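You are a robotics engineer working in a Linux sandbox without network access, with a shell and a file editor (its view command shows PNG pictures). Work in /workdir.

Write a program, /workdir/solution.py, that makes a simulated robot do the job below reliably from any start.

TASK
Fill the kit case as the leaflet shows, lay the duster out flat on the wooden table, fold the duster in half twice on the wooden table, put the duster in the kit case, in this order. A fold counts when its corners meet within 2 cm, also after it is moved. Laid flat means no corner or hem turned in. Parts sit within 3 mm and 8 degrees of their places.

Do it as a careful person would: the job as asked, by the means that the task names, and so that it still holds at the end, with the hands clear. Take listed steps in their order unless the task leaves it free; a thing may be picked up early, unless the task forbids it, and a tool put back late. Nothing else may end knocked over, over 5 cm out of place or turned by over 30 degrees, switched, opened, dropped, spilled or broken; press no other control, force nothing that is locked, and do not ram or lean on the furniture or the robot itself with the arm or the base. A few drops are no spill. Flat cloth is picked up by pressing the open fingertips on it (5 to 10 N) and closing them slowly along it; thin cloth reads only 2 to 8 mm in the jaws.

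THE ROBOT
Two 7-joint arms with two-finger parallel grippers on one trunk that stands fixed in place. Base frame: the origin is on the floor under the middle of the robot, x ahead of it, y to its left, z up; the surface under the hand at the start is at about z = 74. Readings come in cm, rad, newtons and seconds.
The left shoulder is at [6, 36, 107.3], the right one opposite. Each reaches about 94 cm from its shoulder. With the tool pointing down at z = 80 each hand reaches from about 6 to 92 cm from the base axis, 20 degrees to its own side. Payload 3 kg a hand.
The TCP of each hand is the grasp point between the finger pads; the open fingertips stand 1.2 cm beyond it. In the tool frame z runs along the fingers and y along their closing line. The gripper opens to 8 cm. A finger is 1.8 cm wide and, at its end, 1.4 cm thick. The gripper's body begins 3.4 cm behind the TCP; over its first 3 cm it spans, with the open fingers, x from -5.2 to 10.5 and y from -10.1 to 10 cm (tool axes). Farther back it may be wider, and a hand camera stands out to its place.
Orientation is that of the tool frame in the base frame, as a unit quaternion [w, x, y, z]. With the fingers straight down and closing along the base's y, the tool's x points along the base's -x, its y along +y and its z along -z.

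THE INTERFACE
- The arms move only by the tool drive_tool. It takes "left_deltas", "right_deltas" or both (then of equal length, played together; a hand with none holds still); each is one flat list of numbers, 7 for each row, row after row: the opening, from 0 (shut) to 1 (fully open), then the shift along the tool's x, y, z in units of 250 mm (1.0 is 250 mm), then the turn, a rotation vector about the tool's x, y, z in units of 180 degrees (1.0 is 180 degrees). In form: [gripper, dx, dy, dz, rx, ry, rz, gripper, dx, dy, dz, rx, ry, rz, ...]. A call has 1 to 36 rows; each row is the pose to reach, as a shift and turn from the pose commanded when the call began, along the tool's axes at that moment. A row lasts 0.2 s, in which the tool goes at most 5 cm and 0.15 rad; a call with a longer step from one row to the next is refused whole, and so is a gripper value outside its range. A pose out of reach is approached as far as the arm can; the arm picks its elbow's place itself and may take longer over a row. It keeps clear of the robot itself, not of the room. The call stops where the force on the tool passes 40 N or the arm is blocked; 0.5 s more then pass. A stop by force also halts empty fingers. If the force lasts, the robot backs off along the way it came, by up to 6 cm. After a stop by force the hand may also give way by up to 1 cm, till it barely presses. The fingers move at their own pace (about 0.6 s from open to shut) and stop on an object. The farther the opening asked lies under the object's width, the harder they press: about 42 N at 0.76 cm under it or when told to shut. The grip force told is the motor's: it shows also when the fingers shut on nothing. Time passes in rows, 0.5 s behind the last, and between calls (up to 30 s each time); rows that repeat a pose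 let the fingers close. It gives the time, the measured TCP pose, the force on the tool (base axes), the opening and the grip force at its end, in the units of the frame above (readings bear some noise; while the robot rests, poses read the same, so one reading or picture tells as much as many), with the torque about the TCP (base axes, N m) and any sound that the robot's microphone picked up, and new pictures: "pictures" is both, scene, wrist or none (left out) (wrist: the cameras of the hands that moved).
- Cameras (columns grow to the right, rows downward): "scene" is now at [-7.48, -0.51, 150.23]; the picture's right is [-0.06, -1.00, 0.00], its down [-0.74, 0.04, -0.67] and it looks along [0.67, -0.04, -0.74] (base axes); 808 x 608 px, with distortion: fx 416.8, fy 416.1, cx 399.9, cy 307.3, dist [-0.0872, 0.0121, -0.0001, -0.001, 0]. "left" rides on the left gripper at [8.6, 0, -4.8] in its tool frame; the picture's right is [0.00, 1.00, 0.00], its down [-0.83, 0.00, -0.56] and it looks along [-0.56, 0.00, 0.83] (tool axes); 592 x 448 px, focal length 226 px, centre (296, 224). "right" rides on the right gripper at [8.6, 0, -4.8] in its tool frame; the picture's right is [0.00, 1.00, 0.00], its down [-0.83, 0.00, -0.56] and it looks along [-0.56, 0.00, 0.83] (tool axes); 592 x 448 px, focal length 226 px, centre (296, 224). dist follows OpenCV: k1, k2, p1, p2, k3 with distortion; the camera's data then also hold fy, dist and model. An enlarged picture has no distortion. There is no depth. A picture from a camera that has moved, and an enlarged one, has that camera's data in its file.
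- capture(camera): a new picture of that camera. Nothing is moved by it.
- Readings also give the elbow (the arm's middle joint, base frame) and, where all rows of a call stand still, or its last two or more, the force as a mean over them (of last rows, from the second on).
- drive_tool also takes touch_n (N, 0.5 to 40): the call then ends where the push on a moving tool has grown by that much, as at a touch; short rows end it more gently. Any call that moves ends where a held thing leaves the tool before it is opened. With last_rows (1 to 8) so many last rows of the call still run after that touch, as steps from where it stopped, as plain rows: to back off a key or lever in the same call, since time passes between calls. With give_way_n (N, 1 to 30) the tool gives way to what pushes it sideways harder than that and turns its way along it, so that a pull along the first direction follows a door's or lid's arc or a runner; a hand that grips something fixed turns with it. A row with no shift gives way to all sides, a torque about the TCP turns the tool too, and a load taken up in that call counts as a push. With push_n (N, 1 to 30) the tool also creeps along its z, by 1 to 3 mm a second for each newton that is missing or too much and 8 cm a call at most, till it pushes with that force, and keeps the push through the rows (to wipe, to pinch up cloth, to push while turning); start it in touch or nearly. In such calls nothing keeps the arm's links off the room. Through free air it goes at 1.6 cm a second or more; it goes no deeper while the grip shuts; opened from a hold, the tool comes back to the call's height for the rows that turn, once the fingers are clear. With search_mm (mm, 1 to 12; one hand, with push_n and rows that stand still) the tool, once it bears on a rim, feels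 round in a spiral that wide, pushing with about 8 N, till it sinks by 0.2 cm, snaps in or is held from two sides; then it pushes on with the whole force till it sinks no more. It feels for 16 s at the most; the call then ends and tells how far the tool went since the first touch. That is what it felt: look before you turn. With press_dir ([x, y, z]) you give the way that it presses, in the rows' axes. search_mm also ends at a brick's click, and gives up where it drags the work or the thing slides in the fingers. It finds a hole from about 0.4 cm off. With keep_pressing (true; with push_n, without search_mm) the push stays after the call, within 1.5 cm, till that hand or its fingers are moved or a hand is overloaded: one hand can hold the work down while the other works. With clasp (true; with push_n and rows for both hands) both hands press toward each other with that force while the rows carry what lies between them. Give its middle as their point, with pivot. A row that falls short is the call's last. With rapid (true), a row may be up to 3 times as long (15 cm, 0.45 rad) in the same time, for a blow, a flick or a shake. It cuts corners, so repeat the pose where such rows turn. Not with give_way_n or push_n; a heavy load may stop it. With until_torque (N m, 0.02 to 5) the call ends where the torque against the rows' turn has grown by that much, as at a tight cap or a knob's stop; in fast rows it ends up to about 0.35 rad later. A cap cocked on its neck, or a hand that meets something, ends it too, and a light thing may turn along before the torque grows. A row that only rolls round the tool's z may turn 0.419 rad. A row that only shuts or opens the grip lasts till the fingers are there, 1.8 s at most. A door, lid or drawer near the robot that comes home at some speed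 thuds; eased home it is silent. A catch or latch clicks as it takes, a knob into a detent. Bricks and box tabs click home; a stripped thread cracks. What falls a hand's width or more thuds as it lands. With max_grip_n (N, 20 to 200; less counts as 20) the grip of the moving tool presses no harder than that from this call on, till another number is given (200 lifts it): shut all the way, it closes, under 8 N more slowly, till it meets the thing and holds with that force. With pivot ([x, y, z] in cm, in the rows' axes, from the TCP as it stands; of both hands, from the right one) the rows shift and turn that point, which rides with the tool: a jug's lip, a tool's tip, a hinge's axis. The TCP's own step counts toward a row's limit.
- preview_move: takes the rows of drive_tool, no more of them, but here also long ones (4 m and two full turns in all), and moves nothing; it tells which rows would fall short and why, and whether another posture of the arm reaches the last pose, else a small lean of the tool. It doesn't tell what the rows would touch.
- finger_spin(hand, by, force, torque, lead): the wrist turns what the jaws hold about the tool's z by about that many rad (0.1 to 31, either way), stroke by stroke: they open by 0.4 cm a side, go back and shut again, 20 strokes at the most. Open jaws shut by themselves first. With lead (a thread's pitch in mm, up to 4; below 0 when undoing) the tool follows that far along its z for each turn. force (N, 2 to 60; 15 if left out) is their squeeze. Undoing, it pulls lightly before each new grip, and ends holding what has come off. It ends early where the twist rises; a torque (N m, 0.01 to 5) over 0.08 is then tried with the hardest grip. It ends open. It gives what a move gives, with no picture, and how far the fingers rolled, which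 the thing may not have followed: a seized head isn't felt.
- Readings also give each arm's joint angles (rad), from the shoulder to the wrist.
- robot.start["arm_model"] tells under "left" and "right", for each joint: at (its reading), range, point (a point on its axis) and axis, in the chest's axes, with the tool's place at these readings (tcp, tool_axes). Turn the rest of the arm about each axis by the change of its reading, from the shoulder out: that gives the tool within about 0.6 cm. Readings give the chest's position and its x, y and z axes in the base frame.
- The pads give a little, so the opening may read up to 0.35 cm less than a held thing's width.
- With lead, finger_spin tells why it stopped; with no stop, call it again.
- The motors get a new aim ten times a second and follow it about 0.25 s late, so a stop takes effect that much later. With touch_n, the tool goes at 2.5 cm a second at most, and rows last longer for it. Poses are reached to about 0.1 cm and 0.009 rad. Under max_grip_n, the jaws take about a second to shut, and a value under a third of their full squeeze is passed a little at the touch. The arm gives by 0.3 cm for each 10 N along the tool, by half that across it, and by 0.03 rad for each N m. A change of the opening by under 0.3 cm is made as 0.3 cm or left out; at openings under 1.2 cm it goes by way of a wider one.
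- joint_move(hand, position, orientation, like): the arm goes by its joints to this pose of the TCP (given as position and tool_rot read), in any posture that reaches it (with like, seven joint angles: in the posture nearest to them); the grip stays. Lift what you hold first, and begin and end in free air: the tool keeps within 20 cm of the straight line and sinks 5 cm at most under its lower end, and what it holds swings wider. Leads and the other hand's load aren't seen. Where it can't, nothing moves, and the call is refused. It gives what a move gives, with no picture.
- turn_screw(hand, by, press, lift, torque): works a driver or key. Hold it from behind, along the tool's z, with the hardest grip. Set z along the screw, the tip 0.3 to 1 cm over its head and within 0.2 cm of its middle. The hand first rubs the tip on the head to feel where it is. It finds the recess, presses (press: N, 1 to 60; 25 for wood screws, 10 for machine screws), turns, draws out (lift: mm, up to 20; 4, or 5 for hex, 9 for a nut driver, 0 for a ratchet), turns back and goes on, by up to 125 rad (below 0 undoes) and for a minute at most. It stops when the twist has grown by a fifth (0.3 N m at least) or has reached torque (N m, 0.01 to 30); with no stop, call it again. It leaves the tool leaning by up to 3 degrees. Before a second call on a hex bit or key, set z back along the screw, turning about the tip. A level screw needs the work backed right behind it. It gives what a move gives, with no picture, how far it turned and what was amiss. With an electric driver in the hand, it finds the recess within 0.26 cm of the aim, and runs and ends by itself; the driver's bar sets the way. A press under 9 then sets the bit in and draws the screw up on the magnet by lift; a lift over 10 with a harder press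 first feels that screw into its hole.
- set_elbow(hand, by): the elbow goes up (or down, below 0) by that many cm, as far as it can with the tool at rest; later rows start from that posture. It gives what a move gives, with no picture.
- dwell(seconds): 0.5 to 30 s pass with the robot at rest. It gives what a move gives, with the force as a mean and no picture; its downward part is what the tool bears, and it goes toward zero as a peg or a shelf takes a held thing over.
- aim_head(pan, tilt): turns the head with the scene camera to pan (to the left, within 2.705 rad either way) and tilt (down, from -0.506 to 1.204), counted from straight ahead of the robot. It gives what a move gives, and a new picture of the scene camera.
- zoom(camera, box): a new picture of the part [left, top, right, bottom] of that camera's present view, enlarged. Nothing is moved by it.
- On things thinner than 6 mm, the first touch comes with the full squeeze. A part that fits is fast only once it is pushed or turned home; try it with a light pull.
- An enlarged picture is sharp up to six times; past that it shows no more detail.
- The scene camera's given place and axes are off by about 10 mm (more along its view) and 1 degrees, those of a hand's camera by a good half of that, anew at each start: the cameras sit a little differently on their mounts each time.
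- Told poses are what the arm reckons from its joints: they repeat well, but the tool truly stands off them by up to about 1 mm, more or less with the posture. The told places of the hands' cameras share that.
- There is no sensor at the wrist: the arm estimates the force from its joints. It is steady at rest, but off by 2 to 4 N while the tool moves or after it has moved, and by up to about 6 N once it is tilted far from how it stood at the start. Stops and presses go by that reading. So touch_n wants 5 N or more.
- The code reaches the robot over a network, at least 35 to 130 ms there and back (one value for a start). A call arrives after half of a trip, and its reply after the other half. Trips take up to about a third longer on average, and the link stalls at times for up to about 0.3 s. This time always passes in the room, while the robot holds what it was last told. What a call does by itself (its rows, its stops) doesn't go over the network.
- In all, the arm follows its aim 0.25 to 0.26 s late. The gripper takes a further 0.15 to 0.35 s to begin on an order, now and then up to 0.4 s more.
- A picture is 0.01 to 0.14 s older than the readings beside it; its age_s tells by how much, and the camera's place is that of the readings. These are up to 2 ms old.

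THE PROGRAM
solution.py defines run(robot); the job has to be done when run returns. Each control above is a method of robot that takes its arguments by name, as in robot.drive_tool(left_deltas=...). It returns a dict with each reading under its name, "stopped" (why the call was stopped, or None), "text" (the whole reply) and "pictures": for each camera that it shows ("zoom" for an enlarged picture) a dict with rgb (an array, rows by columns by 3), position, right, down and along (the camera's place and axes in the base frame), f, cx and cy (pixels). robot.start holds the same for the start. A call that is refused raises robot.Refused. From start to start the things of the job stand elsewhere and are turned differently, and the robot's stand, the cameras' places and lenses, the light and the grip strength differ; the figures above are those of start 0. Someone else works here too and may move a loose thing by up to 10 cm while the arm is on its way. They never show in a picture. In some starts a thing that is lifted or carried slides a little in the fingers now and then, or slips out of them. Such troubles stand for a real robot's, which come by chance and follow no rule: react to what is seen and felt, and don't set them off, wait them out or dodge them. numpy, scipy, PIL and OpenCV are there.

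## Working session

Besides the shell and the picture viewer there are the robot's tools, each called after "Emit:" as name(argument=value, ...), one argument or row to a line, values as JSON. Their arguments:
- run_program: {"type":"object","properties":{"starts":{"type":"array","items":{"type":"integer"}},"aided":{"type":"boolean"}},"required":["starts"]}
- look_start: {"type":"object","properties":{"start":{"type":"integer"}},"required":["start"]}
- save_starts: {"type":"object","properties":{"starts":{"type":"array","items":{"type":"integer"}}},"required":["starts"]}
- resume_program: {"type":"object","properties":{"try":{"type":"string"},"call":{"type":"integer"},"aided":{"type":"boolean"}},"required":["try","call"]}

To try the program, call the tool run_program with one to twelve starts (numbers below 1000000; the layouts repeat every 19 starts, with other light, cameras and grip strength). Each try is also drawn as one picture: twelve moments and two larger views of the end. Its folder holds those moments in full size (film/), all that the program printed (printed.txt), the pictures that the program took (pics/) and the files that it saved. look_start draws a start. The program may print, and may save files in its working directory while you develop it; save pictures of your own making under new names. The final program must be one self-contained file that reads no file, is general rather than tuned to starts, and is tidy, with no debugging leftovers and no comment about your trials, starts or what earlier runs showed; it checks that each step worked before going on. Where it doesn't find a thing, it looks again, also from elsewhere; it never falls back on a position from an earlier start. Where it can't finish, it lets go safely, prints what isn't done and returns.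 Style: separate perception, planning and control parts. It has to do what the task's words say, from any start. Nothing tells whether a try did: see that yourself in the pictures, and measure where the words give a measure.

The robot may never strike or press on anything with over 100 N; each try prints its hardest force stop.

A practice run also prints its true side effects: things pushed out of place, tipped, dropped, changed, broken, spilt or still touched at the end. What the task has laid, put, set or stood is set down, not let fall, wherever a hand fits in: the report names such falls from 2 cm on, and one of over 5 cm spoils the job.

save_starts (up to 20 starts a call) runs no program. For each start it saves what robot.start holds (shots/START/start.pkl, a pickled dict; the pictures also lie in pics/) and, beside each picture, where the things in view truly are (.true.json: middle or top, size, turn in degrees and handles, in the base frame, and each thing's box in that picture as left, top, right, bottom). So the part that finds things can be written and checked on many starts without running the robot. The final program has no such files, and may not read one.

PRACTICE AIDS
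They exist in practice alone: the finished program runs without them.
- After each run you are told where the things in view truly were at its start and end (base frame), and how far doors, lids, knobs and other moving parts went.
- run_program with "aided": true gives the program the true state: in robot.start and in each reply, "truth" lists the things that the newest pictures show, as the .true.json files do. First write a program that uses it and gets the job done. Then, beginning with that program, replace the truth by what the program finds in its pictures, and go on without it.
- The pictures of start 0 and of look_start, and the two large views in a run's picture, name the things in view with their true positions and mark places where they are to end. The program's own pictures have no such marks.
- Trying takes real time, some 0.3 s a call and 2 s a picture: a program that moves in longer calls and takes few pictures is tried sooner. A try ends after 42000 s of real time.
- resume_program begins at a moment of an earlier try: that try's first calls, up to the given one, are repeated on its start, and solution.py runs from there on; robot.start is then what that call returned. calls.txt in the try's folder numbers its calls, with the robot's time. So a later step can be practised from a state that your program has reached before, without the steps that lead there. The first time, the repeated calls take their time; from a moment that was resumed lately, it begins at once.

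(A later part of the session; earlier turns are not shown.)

```bash
cd /workdir; cat src/h_plan_duster.py
```

```text
PINCH_Z = TABLE_Z + FINGERTIP + 0.2


def tipped(point, *angles):
    """The pose in which the middle between the fingertips is at a point."""
    return Pose(point - Pose((0, 0, 0), *angles).place([0, 0, FINGERTIP]), *angles)


class Pinch:
    """Where open fingertips close on the cloth: pressed on it, or with no `push`, from either side of it."""

    def __init__(self, site, yaw, pitch, opening, push=7.0, floor=TABLE_Z, roll=0.0):
        self.pose = resting(tipped(at(site, floor), yaw, pitch, roll), opening, floor + 0.15)
        self.opening, self.push = opening, push

    def shifted(self, shift):
        other = copy.copy(self)
        other.pose = self.pose.shifted(shift)
        return other

    def fingertips(self):
        """The corners of the two fingertips' ends."""
        half = self.opening / 2
        return self.pose.place([[[x, side * y, FINGERTIP] for x in (-0.9, 0.9) for y in (half, half + 1.4)]
                                for side in (-1, 1)])


def poses_of(pinches):
    return {hand: pinch.pose for hand, pinch in pinches.items()}


class Pair:
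    """Two hands that hold the duster between them, and move as one."""

    def __init__(self, step):
        across = (step["left"].position - step["right"].position)[:2]
        self.middle = (step["left"].position + step["right"].position)[:2] / 2
        self.span = float(np.linalg.norm(across))
        self.turn = wrap(bearing(across) - 90)
        self.angles = {hand: unwound(hand, step[hand]).angles - [self.turn, 0, 0] for hand in HANDS}

    def splayed(self, angle, lean):
        """The pair whose jaws close at this angle to the held edge, mirroring each other, and lean toward the robot."""
        pair = copy.copy(self)
        yaws = {hand: yaw - wrap(yaw - SIDE[hand] * angle, 180) for hand, (yaw, _, _) in self.angles.items()}
        pair.angles = {hand: np.array([yaw, *-lean * heading(yaw)]) for hand, yaw in yaws.items()}
        return pair

    def step(self, middle, z, span=None, turn=0.0):
        half = heading(90 + turn) * (self.span if span is None else span) / 2
        return {hand: leaned_into_reach(hand, Pose(at(middle + SIDE[hand] * half, z),
                                                   *self.angles[hand] + [turn, 0, 0]))
                for hand in HANDS}

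    def can_turn(self, middle, turn=0.0):
        """Whether both wrists get to this turn without unwinding."""
        return all(abs(self.angles[hand][0] + turn - WRIST_MIDDLE[hand]
                       - bearing(pose.position - SHOULDER[hand])) < 150
                   for hand, pose in self.step(middle, 100, None, turn).items())

    def swing(self, middle, low, high, turn=0.0):
        """Steps that lift the duster straight up to `low`, then carry and turn it on the way up."""
        return [self.step(self.middle + (middle - self.middle) * share, low + (high - low) * share ** 0.7,
                          None, self.turn + (turn - self.turn) * share) for share in np.linspace(0, 1, 6)]


def landed(step):
    """The step with the hands so low that their fingers can just open."""
    return {hand: resting(pose, 7.0, TABLE_Z + 0.45) for hand, pose in step.items()}


class Spread:
    """A plan to hold the duster up taut by two tips, and to draw it down on the table.

    The hands start to lift it from the step `held`, and lay it through the (x, z) of `path`.
    That leaves `slack` cm of its length in wrinkles.
    """

    def __init__(self, pinches, held, pair, lane, path, slack):
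        self.pinches, self.held, self.pair = pinches, held, pair
        self.lane, self.path, self.slack = lane, path, slack
        self.way = np.sign(path[-1][0] - path[0][0])
        self.hang = np.array([min(path[0][0], path[-1][0]) + (16 if self.way > 0 else 12), lane])

    def lift(self):
        return Pair(self.held).swing(self.hang, 90, self.path[0][1])

    def takes(self):
        """(pinches, steps that follow them): a hand that has to make room for the other comes first."""
        early = {hand: pinch for hand, pinch in self.pinches.items() if self.held[hand] is not pinch.pose}
        late = {hand: pinch for hand, pinch in self.pinches.items() if hand not in early}
        return [({hand: pinch}, [{hand: pinch.pose.shifted(UP * 4)}, {hand: self.held[hand]}])
                for hand, pinch in early.items()] + [(late, self.lift())]

    def stretched(self):
        return Pair(self.held).step(self.hang, self.path[0][1], min(Pair(poses_of(self.pinches)).span + 16, 44))

    def lay(self, span):
        places = [*self.path[:-2], *np.linspace(*self.path[-2:], 4)]
        steps = [self.pair.step((x, self.lane + max(span - 31, 0) / 2), z, span) for x, z in places]
        return steps[:-1] + [landed(steps[-1])]


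class Fold:
    """A plan to lift the flat duster by its middle line, and to lay it down doubled round `centre`.

    The hanging halves are drawn in over the table's front edge, which brushes both backward.
    """
    OPENING = 5.5

    def __init__(self, pinches, front, centre):
        self.pinches, self.front, self.centre = pinches, front, centre
        self.pair, self.length = Pair(poses_of(pinches)), HALF_FOLD - self.OPENING / 2

    def step(self, x, z):
        return self.pair.step(np.array([x, self.centre[1]]), z)

    def lift(self):
        z = PINCH_Z + self.length + 3.2
        return self.pair.swing(np.array([self.front + 5, self.centre[1]]), z, z) + [self.step(self.front - 2, z)]

    def lay(self):
        z, end = PINCH_Z + self.length - 3.5, self.centre[0] + self.length - HALF_FOLD / 2 + 0.7
        places = [(self.front - 2, z), *np.linspace((self.front + 9, z), (end, PINCH_Z + 0.9), 6)[:-1]]
        return [self.step(*place) for place in places] + [landed(self.step(end, PINCH_Z))]

    def push_over(self):
        """(step, opening) with which the jaws open on the move, so that the crease falls forward."""
        last = self.lay()[-1]
        return [({hand: pose.shifted([x, 0, up]) for hand, pose in last.items()}, opening)
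                for x, up, opening in (*np.linspace((0, 0, 0), (4.5, 0.1, 3), 7)[1:],
                                       *np.linspace((4.5, 0.1, 3), (5.5, 5, 3), 5)[1:])]


def slant_of(corners):
    """How far the folded duster with these corners is turned from lying square to the table's edge."""
    return bearing(corners[:2].sum(0) - corners[2:].sum(0) - perp(corners[1:3].sum(0) - corners[::3].sum(0)))


class Scoop:
    """A plan to take the folded duster by a corner that hangs over the table's front edge.

    The fingers point along the bearing `way`, and down. One of them comes up under the
    corner, and the other closes down on it.
    """
    OVERHANG, BITE, ROLL = 2.8, 2.9, 38

    def __init__(self, hand, front, corner, slant, way):
        self.hand, self.side = hand, np.sign(way)
        self.attitude = Pose((0, 0, 0), way - 90 * self.side, 0, self.ROLL * self.side)
        x = front - 0.35 - 0.9 * abs(heading(way)[1])
        self.entry = at(corner + heading(slant) * (x - corner[0]), TABLE_Z)
        self.held = self.entry[:2] + [0, self.side * self.BITE]      # the duster's point at the fingertips
        self.pitch = slant - 45 - way        # the hand's pitch when the diagonal of a square hangs plumb

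    def step(self, under, up, opening=FULL_OPENING):
        """The step in which the lower fingertip is so far under the corner, and so far above the table."""
        fingertip = self.attitude.place([0, -self.side * opening / 2, FINGERTIP])
        return {self.hand: self.attitude.moved_to(self.entry + [0, self.side * under, up] - fingertip)}

    def way_in(self):
        return [self.step(*place) for place in ((-3, 6), (-3, -3), (1.7, -3), (2.0, -1.2), (self.BITE, 0.6))]

    def closing(self):
        """(step, opening) with which the jaws shut, while the lower finger keeps its place under the cloth."""
        return [(self.step(self.BITE, 0.6 + (FULL_OPENING - opening) * 0.15, max(opening, 0.6)), opening)
                for opening in (*np.linspace(FULL_OPENING, 0.6, 9)[1:], 0.0)]

    def undoing(self):
        """(step, opening) with which the jaws lay the corner back, and leave it."""
        return self.closing()[-2::-1] + [(self.step(*place), FULL_OPENING) for place in ((1, 0), (-3, 0), (-3, 6))]

    def lift(self):
        """Steps that peel a square off the table along its diagonal."""
        start, inward = self.closing()[-1][0][self.hand].position, at(heading(-45), 0)
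        return [{self.hand: leaned_into_reach(self.hand, Pose(start + inward * along + UP * up, 45, pitch, roll))}
                for along, up, pitch, roll in ((2, 5, self.pitch / 2, -30), (7, 13, self.pitch, -15),
                                               (14, 26, self.pitch, 0))]


class Turnover:
    """A plan to carry the right end of the duster, folded once, over on to its left end.

    The left hand scoops its two corners, and the right hand pinches the end of the crease.
    The hands lean away from each other, since one arm has to pass behind the other.
    """
    # share of the way, height, the left hand's pitch and roll, the right hand's lean
    RISE = ((0.06, 3.5, -14, 30, 18), (0.2, 8, -20, 18, 22), (0.38, 11.8, -14, 8, 26), (0.5, 12.4, -8, 2, 27))
    FALL = ((0.6, 10.6, -2, -5, 27), (0.73, 7.8, 2, -14, 27), (0.88, 3.4, 2, -23, 24), (0.97, 0.8, 0, -25, 20),
            (1.0, 0.0, 0, -25, 19))
    RELEASE = 2.3                    # the left fingertips' height in the end; any lower, they crease the corners

    def __init__(self, front, corners, way):
        slant = slant_of(corners)
        inward, along = heading(slant), heading(slant + 90)
        self.scoop = Scoop("left", front, corners[3], slant, way)
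        self.pinch = Pinch(corners[0] + along * 2.2 - inward * 1.95, slant + 180, -16, 5.0, 9.0, roll=-3)
        self.bite = np.array([inward, along]) @ (self.scoop.held - corners[3])
        self.starts = [pose.place([0, 0, FINGERTIP]) for pose in (self.scoop.closing()[-1][0]["left"], self.pinch.pose)]
        self.aim_at(corners[2], corners[1])

    def aim_at(self, near, far):
        """Sets the places of the two corners of the end that stays."""
        self.near, self.far, self.slant = near, far, bearing(far - near)
        inward, self.along = heading(self.slant), heading(self.slant + 90)
        self.ends = [at(near + inward * (self.bite[0] - 0.95) - self.along * (self.bite[1] + 0.45), TABLE_Z + self.RELEASE),
                     at(far - inward * 2.5 - self.along * 4.1, TABLE_Z + 1.9)]

    def step(self, share, up, pitch, roll, lean):
        left, right = (start + (end - start) * share + UP * up for start, end in zip(self.starts, self.ends))
        return {"left": tipped(left, self.slant * min(2 * share, 1) - 0.85 * roll, pitch, roll),
                "right": leaned_into_reach("right", tipped(right, self.slant + 180, -lean))}

    def rise(self):
        return [self.step(*row) for row in self.RISE]

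    def fall(self):
        return [self.step(*row) for row in self.FALL]

    def letting_go(self, hand):
        """(step, opening) with which a hand's rear finger lays over what the jaws have held upright."""
        length, up, roll = (3.5, 1.2, 0) if hand == "left" else (6.0, 0.5, -15)
        pose = self.fall()[-1][hand]
        moves = [(share, up * share) for share in np.linspace(0, 1, 3 + int(length))[1:]]
        moves += [(1, up + more) for more in (1, 2, 3.5)]
        return [({hand: tipped(pose.place([0, 0, FINGERTIP]) + at(self.along * length * share, z),
                               *pose.angles + [0, 0, roll * share])}, min(length * share, 3.0)) for share, z in moves]


def hems(sheet):
    """(cost, tip, tip) of the stretches of the outline that may be hems, counter-clockwise.

    The duster's own corners stand far out and are pointed. A hem runs fairly straight
    between them, and shows its full length once the duster lies mostly open.
    """
    ends = [sheet.tip_at(tip.index + way * int(run / OUTLINE_STEP - 3))
            for tip in sheet.tips if tip.crisp for way, run in zip((-1, 1), tip.runs)]
    ends = [end for end in ends if dist(end.place, sheet.tip_near(end.place).place) > 4]
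    found, openness = [], np.clip((sheet.area - 500) / 300, 0, 1)
    for a, b in itertools.permutations(sheet.tips + ends, 2):
        excess, count = dist(a.place, b.place) - DUSTER_SIDE, (b.index - a.index) % len(sheet.outline)
        if -14 < excess < 3 and count < len(sheet.outline) / 2:
            doubt = sum(np.clip(tip.angle - 92, 0, 50) / 27 - dist(tip.place, sheet.middle) / 7.2 for tip in (a, b))
            misfit = min(sheet.bulge(sheet.stretch(a.index, count)), 8) + openness * max(-0.8 - excess, 0)
            found.append((3 + doubt + 0.28 * misfit + 3.7 * max(excess - 0.3 - 0.7 * openness, 0), a, b))
    return found


def side_of(a, b):
    """Where the hem from tip a to tip b lies: 0 on the far side, 1 left, -1 right, 2 next to the robot."""
    facing = wrap(bearing(b.place - a.place) - 90)
    return 2 if abs(facing) > 125 else int(np.sign(facing)) * int(abs(facing) > 45)


def likely_corners(sheet):
    """The tips: first those that stand out like the duster's own corners and lie near the robot."""
    return cheapest((max(tip.angle, 90) - 40 * tip.crisp - 4 * np.clip(min(tip.runs), 10, 20)
                     - 2 * dist(tip.place, sheet.middle) + tip.place[0], tip) for tip in sheet.tips)


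def kite_flank(sheet, head):
    """The point on the side of the trailing end, after the duster was dragged by `head`."""
    spokes = sheet.outline - head.place
    reach = np.linalg.norm(spokes, axis=1)
    aside = np.abs(spokes @ perp(unit(spokes[reach.argmax()])))
    return sheet.tip_at(int(np.where(reach > min(DUSTER_SIDE, reach.max() - 3), aside, -1).argmax()))


class DusterPlanner:
    """Works out where the hands take the duster, and where they lay it down."""

    def __init__(self, table, case):
        self.table, self.case = table, case
        self.obstacles = fixtures(table) + case_solids(case) + [
            Solid.box(case.place([ROW_X, 0], TABLE_Z), [3.0, 10.0, 10.0], about(UP, case.yaw))]
        self.case_side = case.place([CASE_HALF, CASE_HALF * [-1, 1]])[:, 1].max()
        self.lane = max(self.case_side + 20, 0.0)
        # the slant and the y of its right end with which the duster, folded once, suits both arms
        self.strip_slant = -np.clip(56.5 - 1.3 * table.front, 11, 24)
        self.strip_end = max(self.case_side + 4.2 - 0.31 * self.strip_slant,
                             np.interp(table.front, (25, 30, 45), (-12, -18, -16)))
        self.refused = []            # (hand, pose) of pinches that the arms couldn't get to

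    def allows(self, pinches):
        """Whether the hands fit at these pinches, with their fingertips on the table."""
        step = poses_of(pinches)
        if any(hand in step and dist(step[hand].position, pose.position) < 2
               and dist(step[hand].axes, pose.axes) < 0.15 for hand, pose in self.refused):
< truncated lines 291-300 >
...ch) for pinch in pinches),
                       key=lambda choice: choice[0])
        return next(((cost, pinch) for cost, pinch in rated if self.allows({hand: pinch})
                     and (not shift.any() or self.allows({hand: pinch.shifted(shift)}))), None)

    def pinches(self, hand, sheet, tip, leeway=5.0):
        """(cost, pinch) of the ways to take a tip from either side of it, at most `leeway` too far inside."""
        depth, opening = np.clip(2.1 / np.tan(np.radians(tip.angle / 2)), 1.3, 3.5), 7.5 if tip.angle < 125 else 5.0
        choices = []
        for skew, flip in itertools.product((0, -15, 15), (0, 180)):
            aside = 0.55 * np.sign(skew) * np.sin(np.radians(tip.angle))
            for more in np.arange(0, leeway + 0.1, 1.25):
                site = tip.place + tip.inward * (depth + more) - perp(tip.inward) * aside
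                choice = self.easiest(hand, (Pinch(site, bearing(tip.inward) + skew + flip, pitch, opening,
                                                   floor=self.case.floor(site)) for pitch in (0, -12, 12, -24, 24)))
                if choice:
                    cost = abs(skew) / 8 + 2 * more + choice[0] + (wrist_turn(hand, choice[1].pose) / 150) ** 2
                    choices.append((cost, choice[1]))
                    break
        for _, pinch in choices:
            if max(sheet.depth(corners).max() for corners in pinch.fingertips()) < 0.25:
                pinch.push = 0.0
        return choices

    def drag(self, hand):
        """Steps that hang the duster from one hand and draw it out along the table, to the left."""
        x, y = max(self.table.front + 16, 46), np.clip(self.case_side + 10, -16, self.table.left - 52)
        places = ((x, y, 123), (x, y + 3, 118), (x, y + 24, 94), (x, y + 45, PINCH_Z + 1))
        if hand == "right":
            places = ((x - 4, self.lane - 5, 116), (x, self.lane, 100), (x, self.lane + 12, PINCH_Z + 2))
        return [{hand: leaned_into_reach(hand, Pose(place, WRIST_MIDDLE[hand]))} for place in places]

    def holding(self, pinches, may_swing):
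        """The step from which both hands lift the duster, or None.

        Where the arms would be in each other's way, the far hand first swings its tip aside.
        """
        step = poses_of(pinches)
        near, far = sorted(HANDS, key=lambda hand: step[hand].position[0])
        pair = Pair(step)
        for swing in np.sign(pair.turn) * np.array([0, -25, -45, -60] if may_swing and abs(pair.turn) > 40 else [0]):
            held = dict(step)
            if swing:
                spoke = heading(bearing(step[far].position - step[near].position) + swing) * min(pair.span + 1, 25)
                held[far] = leaned_into_reach(far, Pose(at(step[near].position[:2] + spoke, PINCH_Z + 6),
                                                        *step[far].angles + [swing, 0, 0]))
            if is_free(self.obstacles, {far: held[far]}) and all(
                    arms_gap(step, 2.5) > 0.6 for step in (held, *Pair(held).swing(pair.middle, 90, 100)[:3])):
                return held
        return None

    def spread(self, sheet, a, b, is_hem, leeway=5.0):
        """The best plan to spread the duster from two tips, or None.

        A hem is laid with the same face up, since turning it over twists its corners. Where that
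        allows, it is drawn away from the robot, so that the table's edge wipes the trailing hem open.
        """
        away = is_hem and side_of(a, b) != 2
        tips = (b, a) if away or b.place[1] > a.place[1] else (a, b)
        turn, across = wrap(bearing(tips[0].place - tips[1].place) - 90), perp(unit(b.place - a.place))
        options = cheapest((first + second + sum(abs(wrap(pinch.pose.yaw - turn)) for pinch in (left, right)) / 120,
                            {"left": left, "right": right}) for (first, left), (second, right) in itertools.product(
                                *(self.pinches(hand, sheet, tip, leeway) for hand, tip in zip(HANDS, tips))))
        options = (pinches for pinches in options if Pair(poses_of(pinches)).can_turn((self.table.front + 14, self.lane)))
        for pinches in itertools.islice(options, 8):
            held, inset = self.holding(pinches, away), abs((Pair(poses_of(pinches)).middle - a.place) @ across)
            plan = held and self.fit_spread(pinches, held, away, np.clip(inset, 1.2, 3.0), is_hem)
            if plan:
                return plan
        return None

    def path(self, lane, away, inset, is_hem, slack):
        """The (x, z) through which the hands lay the duster between the table's edge and the leaflet."""
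        front, back = self.table.front, self.table.clear_to(lane - 19, lane + 19) - 0.7
        margin = np.clip(back - front - DUSTER_SIDE - 0.5, 1.7, 3.5) if is_hem else 9.0
        length = DUSTER_SIDE - inset
        z, first = PINCH_Z + length, min(back, front + 42)
        if away:
            return [(front - 3, z + 3), (front - 3, z - 7), (front + margin + 7.5, z - 7),
                    (front + margin + length - slack, PINCH_Z)]
        return [(first, z + 4), (first - 0.5, z), (first - 4, z - 1.5), (front + margin + inset, PINCH_Z)]

    def fit_spread(self, pinches, held, away, inset, is_hem):
        """The plan that takes the duster from these pinches clear of the room, or None."""
        for slack, (splay, lean), lane in itertools.product(
                (0, 2, 4) if away else (0,), ((45, 0), (25, 0), (25, 12), (0, 0), (0, 12), (0, 22), (60, 0)),
                self.lane + np.array([0, 5])):
            path = self.path(lane, away, inset, is_hem, slack)
            pair = Pair(poses_of(pinches)).splayed(splay if away else -splay, lean)
            if all(pair.can_turn(np.array([x, lane])) for x, _ in path):
                plan = Spread(pinches, held, pair, lane, path, slack)
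                *steps, last = plan.lay(DUSTER_SIDE - 2.5)
                if is_free(self.obstacles, last, 7.0) and all(
                        is_free(self.obstacles, step) for step in steps[:2] + plan.lift()[1::2]):
                    return plan
        return None

    def fetch(self, tip, length):
        """(hand, press, shift) of a stroke that slides a tip so far toward the middle of the work space, or None."""
        shift = at(unit([self.table.front + 16, self.lane] - tip.place) * length, 0)
        hands = sorted(HANDS, key=lambda hand: dist(SHOULDER[hand][:2], tip.place))
        for inside, hand in itertools.product((3.3, 5.5, 8), hands):
            press = self.stroke(hand, tip.place + tip.inward * inside, shift)
            if press:
                return hand, press, shift
        return None

    def fetches(self, sheet, tips):
        """The shortest strokes after which the hem between two tips can be taken well; None if there are none.

        A tip that needn't move has no stroke.
        """
        strokes = [{0: None, **{length: self.fetch(tip, length) for length in (4.5, 8, 11)}} for tip in tips]
        for lengths in sorted(itertools.product(*strokes), key=sum)[:12]:
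            chosen = [options[length] for options, length in zip(strokes, lengths)]
            if all(stroke or not length for stroke, length in zip(chosen, lengths)):
                moved = [tip.shifted(stroke[2][:2] * 0.8) if stroke else tip for tip, stroke in zip(tips, chosen)]
                if self.spread(sheet, *moved, True, 0.0):
                    return chosen
        return None

    def stroke(self, hand, site, shift):
        """The press of shut fingertips on a site, from which they are free to slide by `shift`; or None.

        They stand as upright as they can, since near the shoulder a leaning hand judders on the table.
        """
        for pitches, yaws in itertools.product(((0, 8, -8), (16, -16)), ((0, 180), (30, -30, 60, -60, 90, -90))):
            choice = self.easiest(hand, (Pinch(site, yaw, pitch, 0.0, 6.0) for yaw in yaws for pitch in pitches), shift)
            if choice:
                return choice[1]
        return None

    def smoothing(self, sheet):
        """(presses, shifts) that draw the corners of a nearly flat duster out square, two at a time."""
        corners = sheet.quadrilateral()
        middle = corners.mean(0)
        turn = np.mean([wrap(bearing(corner - middle) - 45, 90) for corner in corners])
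        spokes = heading(turn - 45 + 90 * np.arange(4)).T
        tips = np.array([max(corner, sheet.outline[(sheet.outline @ spoke).argmax()], key=spoke.dot)
                         for corner, spoke in zip(corners, spokes)])
        square = spokes * (DUSTER_SIDE + 0.4) / np.sqrt(2)
        back = self.table.clear_to(middle[1] - 19, middle[1] + 19)
        middle[0] = min(max(middle[0], self.table.front + 1 + square[:, 0].max()), back - 1.5 - square[:, 0].max())
        shifts, strokes = middle + square - tips, []
        for way, ends in sorted(((1, [1, 0]), (-1, [2, 3])), key=lambda hem: hem[0] * shifts[hem[1], 0].sum()):
            pulls = {hand: np.array([way * max(way * shifts[k, 0], 0), shifts[k, 1], 0]) for hand, k in zip(HANDS, ends)}
            presses = {hand: self.stroke(hand, tips[k] - spokes[k] * 2.7, pulls[hand]) for hand, k in zip(HANDS, ends)}
            if all(presses.values()) and self.allows(presses):
                strokes.append((presses, pulls))
        return strokes

    def first_fold(self, corners, trailing):
        """The plan for the flat duster with these corners, or None.

        The middle line is measured from the hem that trailed, since that one lies without slack.
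        """
        ends = {}
        for hand, far, near in (("right", *corners[[0, 3]]), ("left", *corners[[1, 2]])):
            slack = np.clip(DUSTER_SIDE - dist(far, near), 0, 1.2)
            ends[hand] = (far + near) / 2 + unit(near - far) * trailing * slack / 2
        across = unit(ends["left"] - ends["right"])
        choices = {hand: self.easiest(hand, (Pinch(end - SIDE[hand] * across * 1.3, bearing(-SIDE[hand] * across),
                                                   pitch, Fold.OPENING) for pitch in (0, 8, 14)))
                   for hand, end in ends.items()}
        pinches = {hand: choice[1] for hand, choice in choices.items() if choice}
        if len(pinches) < 2 or not self.allows(pinches):
            return None
        for x, y in itertools.product((14, 12.5, 16), (0, 3, -3, 6)):
            plan = Fold(pinches, self.table.front, np.array([self.table.front + x, self.strip_end + HALF_FOLD + y]))
            if plan.pair.can_turn(plan.centre) and all(
                    is_free(self.obstacles, step, 3.0) for step in plan.lift()[-2:] + plan.lay()):
                return plan
        return None

    def slide(self, corners, k, y, slant, sites, opening, leeway):
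        """(presses, shifts, turn) that slide the folded duster till its k-th corner overhangs at y, with this slant.

        None if it lies so within `leeway`, and nothing if the hands can't press on their `sites`.
        """
        goal, turn = np.array([self.table.front - Scoop.OVERHANG, y]), slant - slant_of(corners)
        if np.all(np.abs([*(goal - corners[k]), turn]) < leeway * np.array([1, 3.5, 6])):
            return None
        shifts = {hand: at(goal + about(UP, turn)[:2, :2] @ (site - corners[k]) - site, 0) for hand, site in sites.items()}
        choices = {hand: self.easiest(hand, (Pinch(site, slant - turn, pitch, opening) for pitch in (0, 8, -8)),
                                      shifts[hand]) for hand, site in sites.items()}
        return ({hand: choice[1] for hand, choice in choices.items()}, shifts, turn) if all(choices.values()) else ()

    def slide_half(self, corners, leeway):
        inward, along = heading(slant_of(corners)), heading(slant_of(corners) + 90)
        sites = {"left": corners[2] + inward * 5.5 - along * 4, "right": corners[3] + inward * 5.5 + along * 4}
        return self.slide(corners, 3, self.strip_end, self.strip_slant, sites, 3.0, leeway)

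    def slide_quarter(self, corners, leeway):
        site = corners.mean(0) - heading(slant_of(corners)) * 2
        y = np.clip(corners[2, 1], self.case_side + 20, self.strip_end + 26)
        return self.slide(corners, 2, y, 0.0, {"left": site}, 6.5, leeway)

    def turnovers(self, corners):
        """The plans to fold the duster the second time, the best first."""
        plans = (Turnover(self.table.front, corners, way) for way in (58, 64, 70))
        return [plan for plan in plans if self.allows({"right": plan.pinch})]

    def scoops(self, corners):
        """The plans to take the folded duster by its four overhanging corners, the best first."""
        return [Scoop("right", self.table.front, corners[2], slant_of(corners), way) for way in (-58, -64, -70)]

    def in_tray(self, along, up, pitch, roll, opening=0.0):
        """A step over the tray's diagonal, in which the hand keeps as much of its pitch as it has room for."""
        place = self.case.place(TRAY_MIDDLE + heading(-45) * along, TRAY_Z + up)
        poses = [leaned_into_reach("right", Pose(place, self.case.yaw + 45, less, roll))
                 for less in np.linspace(pitch, 0, 8)]
        return {"right": max(poses, key=lambda pose: min(clearance(self.obstacles, pose, opening), 0.6))}

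    def stow(self, scoop):
        """Steps that lay the hanging duster in the tray, from its far right corner to its near left."""
        return [self.in_tray(along, up, scoop.pitch, roll) for along, up, roll in (
            (9, 28, 0), (9, 22, 0), (3, 17, -8), (-3, 10.5, -15), (-6.8, 5, -15), (-7.2, 2.7, -15))]

    def views(self, target, way, slope):
        """Steps in which a hand's camera looks down on a target along `way`, at this slope from upright."""
        options = []
        for hand, distance, aside in itertools.product(HANDS, (26, 33, 40), (0, -25, 25)):
            pose = Pose((0, 0, 0), bearing(way) + aside, 0)
            pose = pose.moved_to(target + at(-way * slope, 1) * distance / np.hypot(slope, 1) - pose.place(CAMERA))
            if is_free(self.obstacles, {hand: pose}, FULL_OPENING):
                cost = strain(hand, pose) + abs(aside) / 25 + dist(pose.position, SHOULDER[hand]) / 30 + distance / 20
                options.append((cost, {hand: pose}))
        return cheapest(options)

    def is_stowed(self, sheet):
        """Whether this is the outline of the duster lying neatly folded on the tray's floor."""
        inside = np.abs(self.case.local(sheet.outline) - TRAY_MIDDLE) < TRAY_HALF + 0.5
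        return bool(inside.all()) and sheet.is_quarter(0.7)

    def leave(self, scoop):
        """(step, opening) with which the upper finger lays the held corners over, and the hand leaves the tray."""
        places = [*np.linspace((-7.2, 2.7, -15, 0), (-10, 4.4, -10, 4), 7)[1:],
                  *np.linspace((-10, 4.4, -10, 4), (-12, 9, 0, 4), 6)[1:]]
        return [(self.in_tray(along, up, scoop.pitch / 2, roll, opening), opening) for along, up, roll, opening in places]
```

```bash
cd /workdir; cat src/p_duster.py src/z_run.py
```

```text
class DusterWork:
    """Lays the duster flat, folds it twice and puts it in the case."""
    HOLDING = 0.08                   # the least opening that shows cloth between the pads
    PATIENCE = 7200                  # seconds after which the duster isn't begun anew

    def __init__(self, place):
        self.place, self.arms, self.eyes, self.table = place, place.arms, place.eyes, place.table
        self.planner = DusterPlanner(place.table, place.case)
        self.arms.obstacles = self.planner.obstacles
        self.seen_at = self.table.left - 26
        self.trailing = 0.0          # 1 if the far hem trailed when the duster was last laid, -1 if the near
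        self.slack = 0.0             # how much of its length that lay had to leave in wrinkles
        self.side = None             # the side that the hem lay on by which it was last laid
        self.overhangs = False       # whether so much of it hangs over the table's edge that it may slide off
        self.folded = False          # whether it has been folded since it was last drawn out
        self.gathered = {}           # for each hand, how thick the cloth was that it last kneaded together

    # ---- looking

    def sheet_in(self, picture, z, counts=lambda places: True):
        """The outline at height z of that part of the duster which `counts`."""
        table = self.table
        plan = Plan(picture, (table.front - 5, table.right), (table.back, table.left), z, 0.125)
        plan.seen &= counts(plan.places)
        on_case = np.all(np.abs(self.place.case.local(plan.places)) < CASE_HALF + 1, axis=-1)
        return Sheet(plan, np.where(on_case, 0.3, 0.2))

    def find_case(self):
        """Measures the case anew, since it may have been moved; False if it can't be seen."""
        place = self.place
        place.make_room_for("right")
        found = any(place.remeasure_case(picture, []) for picture in place.case_views())
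        self.planner = DusterPlanner(self.table, place.case)
        self.arms.obstacles = self.planner.obstacles
        return found

    def take_view(self):
        """Takes a hand right above where the duster was seen, and the other aside; returns the first."""
        table = self.table
        hand = "left" if self.seen_at > self.planner.case_side else "right"
        view = pulled_into_reach(hand, Pose((table.front + 15, max(self.seen_at, table.right + 22), 116), 0, 20))
        aside = Pose((table.front + 4, np.clip(view.position[1] - 42, table.right + 20, -25), 110))
        step = {"left": view, "right": aside} if hand == "left" else {"left": self.place.park("left"), "right": view}
        if not self.place.go(step, opening=FULL_OPENING):
            return None
        for tangled in filter(self.arms.is_tangled, HANDS):
            self.arms.untangle(tangled, step[tangled])
        return hand

    def look(self, z=TABLE_Z + 0.2):
        """The duster's outline at height z, seen from right above it."""
        elsewhere = [self.place.case.middle[1], self.planner.lane - 10, self.planner.lane + 30]
        for _ in range(8):
            hand = self.take_view()
            picture = hand and self.eyes.look(hand)
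            sheet = picture and self.sheet_in(picture, z)
            if not (sheet and sheet.found):
                self.seen_at = elsewhere.pop() if elsewhere else self.seen_at
            elif abs(sheet.middle[1] - self.seen_at) > 12:
                self.seen_at = sheet.middle[1]
            else:
                outline = np.c_[sheet.outline, np.full(len(sheet.outline), z)]
                closer = self.sheet_in(self.eyes.enlarge(hand, picture, outline, 2.0), z)
                self.overhangs = np.sum(sheet.outline[:, 0] < self.table.front + 0.3) * OUTLINE_STEP > 12
                return closer if closer.found else sheet
        raise Unfinished("the duster can't be found")

    def seen_reach(self, corner, outward, slope):
        """How far outward the corner of the folded duster seems to reach in a slanting view, or None."""
        for step in self.planner.views(corner, outward * np.sign(slope), abs(slope))[:3]:
            (hand,) = step
            self.place.make_room_for(hand)
            if self.place.go(step, opening=FULL_OPENING):
                picture = self.eyes.enlarge(hand, self.eyes.look(hand), corner[None] - at(outward * 4, 0), 8.0)
                sheet = self.sheet_in(picture, corner[2])
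                if sheet.found:
                    return sheet.reach(outward)
        return None

    def corners_meet(self, sheet, floor):
        """Whether the four corners of the duster, folded twice, lie close on each other.

        One that stands up seems to reach farther when it is seen across the duster than from outside.
        """
        corners = sheet.quadrilateral()
        corner, outward = at(corners[2], floor + 0.1), unit(corners[2] - corners[0])
        across, outside = (self.seen_reach(corner, outward, slope) for slope in (1.0, -0.7))
        return across is None or outside is None or across - outside < 1.7

    # ---- taking and letting go

    def holds(self, hand):
        return self.arms.opening[hand] == 0 and self.arms.width(hand) > self.HOLDING

    def knead(self, pinches, shares, more=0.0):
        """Presses the fingertips on the cloth, and moves them along it through these shares of their opening."""
        now = self.arms.poses(pinches)
        rows = [{hand: pose.shifted(pose.axes[:, 1] * 0.03 * (k % 2)) for hand, pose in now.items()}
                for k in range(len(shares))]
        openings = [{hand: pinch.opening * share for hand, pinch in pinches.items()} for share in shares]
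        push = max(pinch.push for pinch in pinches.values()) + more
        if not self.arms.press(rows, openings, push, max_grip_n=30):
            self.arms.send([self.arms.poses(pinches)], openings[-1:])

    def sweep_shut(self, hands):
        """Lowers the open fingertips till they touch, and closes them without pressing."""
        for hand in hands:
            self.arms.shift([hand], UP * -1.1, pace=0.12, touch_n=5)
        self.arms.jaws(hands, 0.0, 4, max_grip_n=200)

    def pinch(self, pinches, more=0.0):
        """Pinches the cloth; False if the hands can't get there."""
        start = {hand: pose.shifted(UP * 0.55) for hand, pose in poses_of(pinches).items()}
        if not self.place.approach(start, {hand: pinch.opening for hand, pinch in pinches.items()}):
            self.planner.refused += poses_of(pinches).items()
            return False
        pressed = {hand: pinch for hand, pinch in pinches.items() if pinch.push}
        if pressed:
            self.knead(pressed, (1, 1, 1, 1, 0.85, 0.7, 0.55, 0.4, 0.2, 0, 0), more)
            self.gathered.update({hand: self.arms.width(hand) for hand in pressed})
        swept = [hand for hand, pinch in pinches.items() if not pinch.push]
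        if swept:
            self.sweep_shut(swept)
        self.arms.shift(pinches, UP * 0.6, max_grip_n=200)
        return True

    def take(self, pinches):
        """Pinches up the cloth, once more with a hand that comes up empty; True if all hands hold it."""
        if len(pinches) == 1 and not any(map(self.holds, HANDS)):
            self.place.make_room_for(*pinches)
        if self.pinch(pinches):
            empty = {hand: pinch for hand, pinch in pinches.items() if not self.holds(hand)}
            if not empty or (self.pinch(empty, 3.0) and all(self.holds(hand) for hand in pinches)):
                self.planner.refused = []
                return True
        self.set_down()
        return False

    def release(self, hands, opening=7.0):
        self.arms.jaws(hands, opening)
        self.arms.rise(hands, 82, pace=2.5)

    def carry(self, steps, pace):
        """Takes the duster through steps; if that fails, sets it down."""
        if all(map(self.holds, steps[0])) and self.arms.move(*steps, pace=pace) and all(map(self.holds, steps[-1])):
            return True
        self.set_down()
        return False

    def set_down(self):
        """Lets the duster go on the table: where it is, if it has hardly left it, else on a free spot."""
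        arms, holding = self.arms, [hand for hand in HANDS if self.holds(hand)]
        spot, poses = np.array([self.table.front + 18, self.planner.lane + 5]), arms.poses(holding)
        if holding and not self.overhangs and all(
                pose.position[2] < 83 and self.table.holds(pose.position, 2)
                and pose.position[1] > self.planner.case_side + 3 for pose in poses.values()):
            arms.move(landed(poses), pace=2.0)
        elif len(holding) == 2:
            pair = Pair(poses)
            arms.move(*pair.swing(spot, 92, 92), pair.step(spot, PINCH_Z + 1.5), pace=2.5)
        elif holding:
            self.place.make_room_for(*holding)
            arms.rise(holding, 100)
            arms.move(*({hand: leaned_into_reach(hand, Pose(at(spot, z), WRIST_MIDDLE[hand])) for hand in holding}
                        for z in (105, PINCH_Z + 3)), pace=2.5)
        self.release(HANDS)
        self.seen_at = spot[1]

    # ---- laying flat

    def drag_out(self, sheet, tips):
        """Hangs the duster from the first tip in reach and draws it along the table.

        Returns where that tip ends, if the duster was drawn out in full.
        """
        if self.folded:              # farther in, the fingers get the top layer alone
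            tips = [tip.shifted(tip.inward * 3.5) for tip in tips]
        for hand, tip in itertools.product(HANDS, tips):
            pinches = cheapest(self.planner.pinches(hand, sheet, tip))
            if pinches:
                break
        else:
            raise Unfinished("the duster lies out of reach")
        steps = self.planner.drag(hand)
        up = leaned_into_reach(hand, pinches[0].pose.raised_to(92 if hand == "left" else 112))
        if not (self.take({hand: pinches[0]}) and self.carry([{hand: up}], 3.5) and self.carry(steps[:1], 3.5)
                and self.carry(steps[1:], 2.5)):
            return None
        head = self.arms.pose(hand).position[:2]
        self.release([hand], 4.0)
        self.seen_at, self.trailing, self.side, self.folded = head[1] - 18, 0.0, None, False
        return head if hand == "left" else None

    def spread(self, plan):
        arms = self.arms
        if all(self.take(pinches) and self.carry(steps, 3.5) for pinches, steps in plan.takes()):
            arms.move(plan.stretched(), pace=0.4, touch_n=6)
            if self.carry(plan.lay(Pair(arms.poses()).span - 0.9), 2.0):
                self.release(HANDS)
                self.seen_at, self.trailing, self.slack = plan.lane, -plan.way, plan.slack

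    def likely_hems(self, sheet):
        """The pairs of tips to lay the duster by, the best first.

        What is turned in at a hem stays so while that hem is held. So the hems take turns, and the
        nearly open duster is turned the same way from one lay to the next: each of them gets to trail.
        """
        costs = {0: 0.0, 1: 0.2, -1: 0.2, 2: 0.6 if sheet.area < 900 else 3.0}
        if self.side is not None:
            costs[2 if self.side == 2 else 0] += 3.0
        if self.side in (1, -1) and sheet.area > 900:
            costs[-self.side] += 1.0
        rated = [(cost + costs[side_of(a, b)], (a, b)) for cost, a, b in hems(sheet) if cost < 1.2]
        return cheapest(choice for choice in rated if choice[0] < 2.2)

    def lay_by_hem(self, sheet):
        """Lays the duster by its likeliest hem, after sliding that within good reach; False if there is none."""
        for tips in self.likely_hems(sheet)[:4]:
            strokes = self.planner.fetches(sheet, tips)
            if strokes is None:
                continue
            for hand, press, shift in filter(None, strokes):
                self.stroke({hand: press}, {hand: shift})
            if any(strokes):
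                sheet = self.look()
                tips = [sheet.tip_near(tip.place + (stroke[2][:2] if stroke else 0)) for tip, stroke in zip(tips, strokes)]
            plan = dist(*(tip.place for tip in tips)) > 15 and (
                self.planner.spread(sheet, *tips, True, 0.0) or self.planner.spread(sheet, *tips, True))
            if plan:
                self.spread(plan)
                self.side = side_of(*tips)
            return True
        return False

    def stroke(self, presses, shifts, turn=0.0):
        """Presses fingertips on the cloth, and slides and turns them with it."""
        if len(presses) == 1:
            self.place.make_room_for(*presses)
        openings = {hand: press.opening for hand, press in presses.items()}
        if self.place.approach({hand: pose.shifted(UP * 0.45) for hand, pose in poses_of(presses).items()}, openings, 81):
            now, longest = self.arms.poses(presses), max(map(np.linalg.norm, shifts.values()))
            shares = np.r_[np.zeros(6), np.linspace(0, 1, min(3 + int(max(longest / 0.7, abs(turn) / 2)), 30)), 1]
            rows = [{hand: pose.shifted(shifts[hand] * share).turned(UP, turn * share) for hand, pose in now.items()}
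                    for share in shares]
            self.arms.press(rows, [openings] * len(rows), max(press.push for press in presses.values()))
            self.arms.rise(presses, 81, pace=2.0)

    def smooth(self, sheet):
        """Draws the corners of a nearly flat duster out, two at a time."""
        for presses, shifts in self.planner.smoothing(sheet):
            self.stroke(presses, shifts)
        self.trailing = 0.0

    def open_kite(self, sheet, head):
        """Lays the duster by the tip that it was drawn out by, and a point of its flank; False if it can't."""
        tip = sheet.tip_near(head)
        plan = self.planner.spread(sheet, tip, kite_flank(sheet, tip), False)
        if plan:
            self.spread(plan)
        return bool(plan)

    def is_slack(self, sheet, before):
        """Whether smoothing is worth while, after it gave these areas."""
        least = min(before[-1] + 15, 1060) if before else 930 - 30 * self.slack
        return len(before) < 2 and sheet.area > least and sheet.bluntness() < 2.2

    def lay_flat(self):
        """Draws the duster out, lays it by its hems and smooths it; returns the plan for its first fold."""
        head, best, idle, near, smoothed = None, 700.0, 3, 0, []
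        while self.arms.readings["time"] < self.PATIENCE:
            sheet = self.look()
            near += sheet.area > 1030
            if sheet.area > 1060 and sheet.shortfall() < min(0.5 + 0.025 * near, 1.0):
                plan = self.planner.first_fold(sheet.quadrilateral(), self.trailing)
                if plan:
                    return plan
            if self.is_slack(sheet, smoothed):
                self.smooth(sheet)
                smoothed.append(sheet.area)
                continue
            best, idle = (sheet.area, 0) if sheet.area > best + 40 else (best, idle + 1)
            smoothed, self.slack = [], 0.0
            if head is not None:
                laid = self.open_kite(sheet, head)
            else:
                laid = sheet.area > 300 and idle < (5 if sheet.area > 800 else 3) and self.lay_by_hem(sheet)
            tips = likely_corners(sheet)[:4] + [sheet.tip_at(sheet.outline[:, 0].argmin())]
            if head is not None:
                tips.sort(key=lambda tip: -dist(tip.place, head))
            head = None
            if not laid:
                head, best, idle = self.drag_out(sheet, tips), 0.0, 0
        raise Unfinished("the duster won't lie flat and neat")

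    # ---- folding

    def slide_to_edge(self, sheet, plan_slide):
        """Draws the folded duster along the table till a corner overhangs; returns its corners then, or None."""
        for leeway in (0.6, 0.6, 0.8, 1.2):
            corners = sheet.folded_corners()
            slide = plan_slide(corners, leeway)
            if not slide:
                return corners if slide is None else None
            self.stroke(*slide)
            sheet = self.look()
        return None

    def take_at_edge(self, is_neat, plan_slide, take):
        """Slides the duster to the table's edge if it is neatly folded, and takes it; returns the plan, or None."""
        for attempt in range(2):
            sheet = self.look()
            corners = self.slide_to_edge(sheet, plan_slide) if attempt or is_neat(sheet) else None
            plan = None if corners is None else take(corners)
            if plan or corners is None:
                return plan
        return None

    def scoop(self, plan):
        """Closes the jaws on an overhanging corner; False if the hand can't get there."""
        arms, (above, *way) = self.arms, plan.way_in()
        self.place.make_room_for(plan.hand)
        if not (self.place.go(above, opening=FULL_OPENING) and arms.can_reach(way)):
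            return False
        if arms.move(way[0], pace=0.5, touch_n=10) and arms.move(*way[1:], pace=0.7):
            arms.play(plan.closing())
            return True
        arms.move(way[0], above, pace=1.5)
        return False

    def grips(self, hand, layers):
        """Whether so many layers of cloth lie flat between the pads."""
        return abs(self.arms.width(hand) - 0.05 - 0.0975 * layers) < 0.06

    def take_middle(self, plan):
        """Pinches both ends of the middle line, and once more where the cloth comes up in more than one ridge."""
        if not self.take(plan.pinches):
            return False
        crooked = {hand: pinch for hand, pinch in plan.pinches.items() if self.gathered[hand] > 0.325}
        if not crooked:
            return True
        self.knead(crooked, (0, 0, 0, 0, 0.2, 0.4, 0.55, 0.7, 0.85, 1, 1.1, 1.1))
        return self.take({hand: pinch.shifted(at(heading(pinch.pose.yaw) * -0.5, 0)) for hand, pinch in crooked.items()})

    def first_fold(self, plan):
        """Lays the flat duster down doubled, and pushes its crease over."""
        self.trailing, self.side, self.folded = 0.0, None, True
        if self.take_middle(plan) and self.carry(plan.lift(), 2.2) and self.carry(plan.lay(), 1.6):
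            self.arms.play(plan.push_over())
            self.seen_at = plan.centre[1]

    def take_end(self, corners):
        """Takes the right end of the duster, folded once, in both hands; returns the plan for it, or None."""
        plan = next((plan for plan in self.planner.turnovers(corners) if self.scoop(plan.scoop)), None)
        if plan is None:
            return None
        if self.grips("left", 2) and any(self.pinch({"right": plan.pinch}, more) and self.holds("right")
                                         for more in (0, 3)):
            return plan
        self.release(["right"])
        self.arms.play(plan.scoop.undoing())
        return None

    def aim(self, plan):
        """Looks where the end that stays lies now; False if it isn't there."""
        end = np.array([at(corner - plan.along * back, TABLE_Z) for corner in (plan.near, plan.far) for back in (0, 8)])
        sheet = self.sheet_in(self.eyes.enlarge("left", self.eyes.look("left"), end, 4.0), TABLE_Z + 0.3,
                              lambda places: (plan.near - places) @ plan.along < 9)
        if not sheet.found:
            return False
        _, far, near, _ = sheet.quadrilateral()
        if dist(near, plan.near) > 5 or abs(dist(near, far) - HALF_FOLD) > 2:
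            return False
        plan.aim_at(near, near + unit(far - near) * HALF_FOLD)
        return True

    def second_fold(self):
        """Carries one end of the duster, folded once, over on to the other; True if it gets there."""
        plan = self.take_at_edge(Sheet.is_half, self.planner.slide_half, self.take_end)
        if not (plan and self.carry(plan.rise(), 1.6)):
            return False
        if not self.aim(plan):
            self.set_down()
            return False
        if not self.carry(plan.fall(), 1.2):
            return False
        self.arms.play(plan.letting_go("right"))
        self.place.make_room_for("left")
        self.arms.play(plan.letting_go("left"))
        self.seen_at = plan.near[1] - 9
        return True

    # ---- putting it away

    def take_corners(self, corners):
        """Takes the duster, folded twice, by its four corners; returns the plan for it, or None."""
        self.find_case()
        plan = next(filter(self.scoop, self.planner.scoops(corners)), None)
        if plan is None or self.grips("right", 4):
            return plan
        self.arms.play(plan.undoing())
        return None

    def stow(self):
        """Lays the folded duster in the tray; True if it gets there."""
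        plan = self.take_at_edge(lambda sheet: sheet.is_quarter() and self.corners_meet(sheet, TABLE_Z),
                                 self.planner.slide_quarter, self.take_corners)
        if plan is None:
            return False
        over, *lay = self.planner.stow(plan)
        if not (self.carry(plan.lift() + [over], 2.0) and self.carry(lay, 1.4)):
            return False
        return self.arms.play(self.planner.leave(plan))

    def is_stowed(self):
        self.find_case()
        self.seen_at = self.place.case.middle[1]
        sheet = self.look(TRAY_Z + 0.4)
        return self.planner.is_stowed(sheet) and self.corners_meet(sheet, TRAY_Z)

    def run(self):
        """Goes through the steps, and begins anew from the flat duster where one of them goes wrong."""
        while True:
            self.find_case()
            self.first_fold(self.lay_flat())
            if self.second_fold() and self.stow() and self.is_stowed():
                return


def run(robot):
    place = Workplace(robot)
    jobs = {"filling the kit case": KitWork, "folding the duster and putting it in the case": DusterWork}
    try:
        place.survey()
        for name, work in list(jobs.items()):
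            work(place).run()
            del jobs[name]
    except (Unfinished, robot.Refused) as trouble:
        print(f"Not done: {', '.join(jobs)} ({trouble}).")
    place.stand_clear()
```

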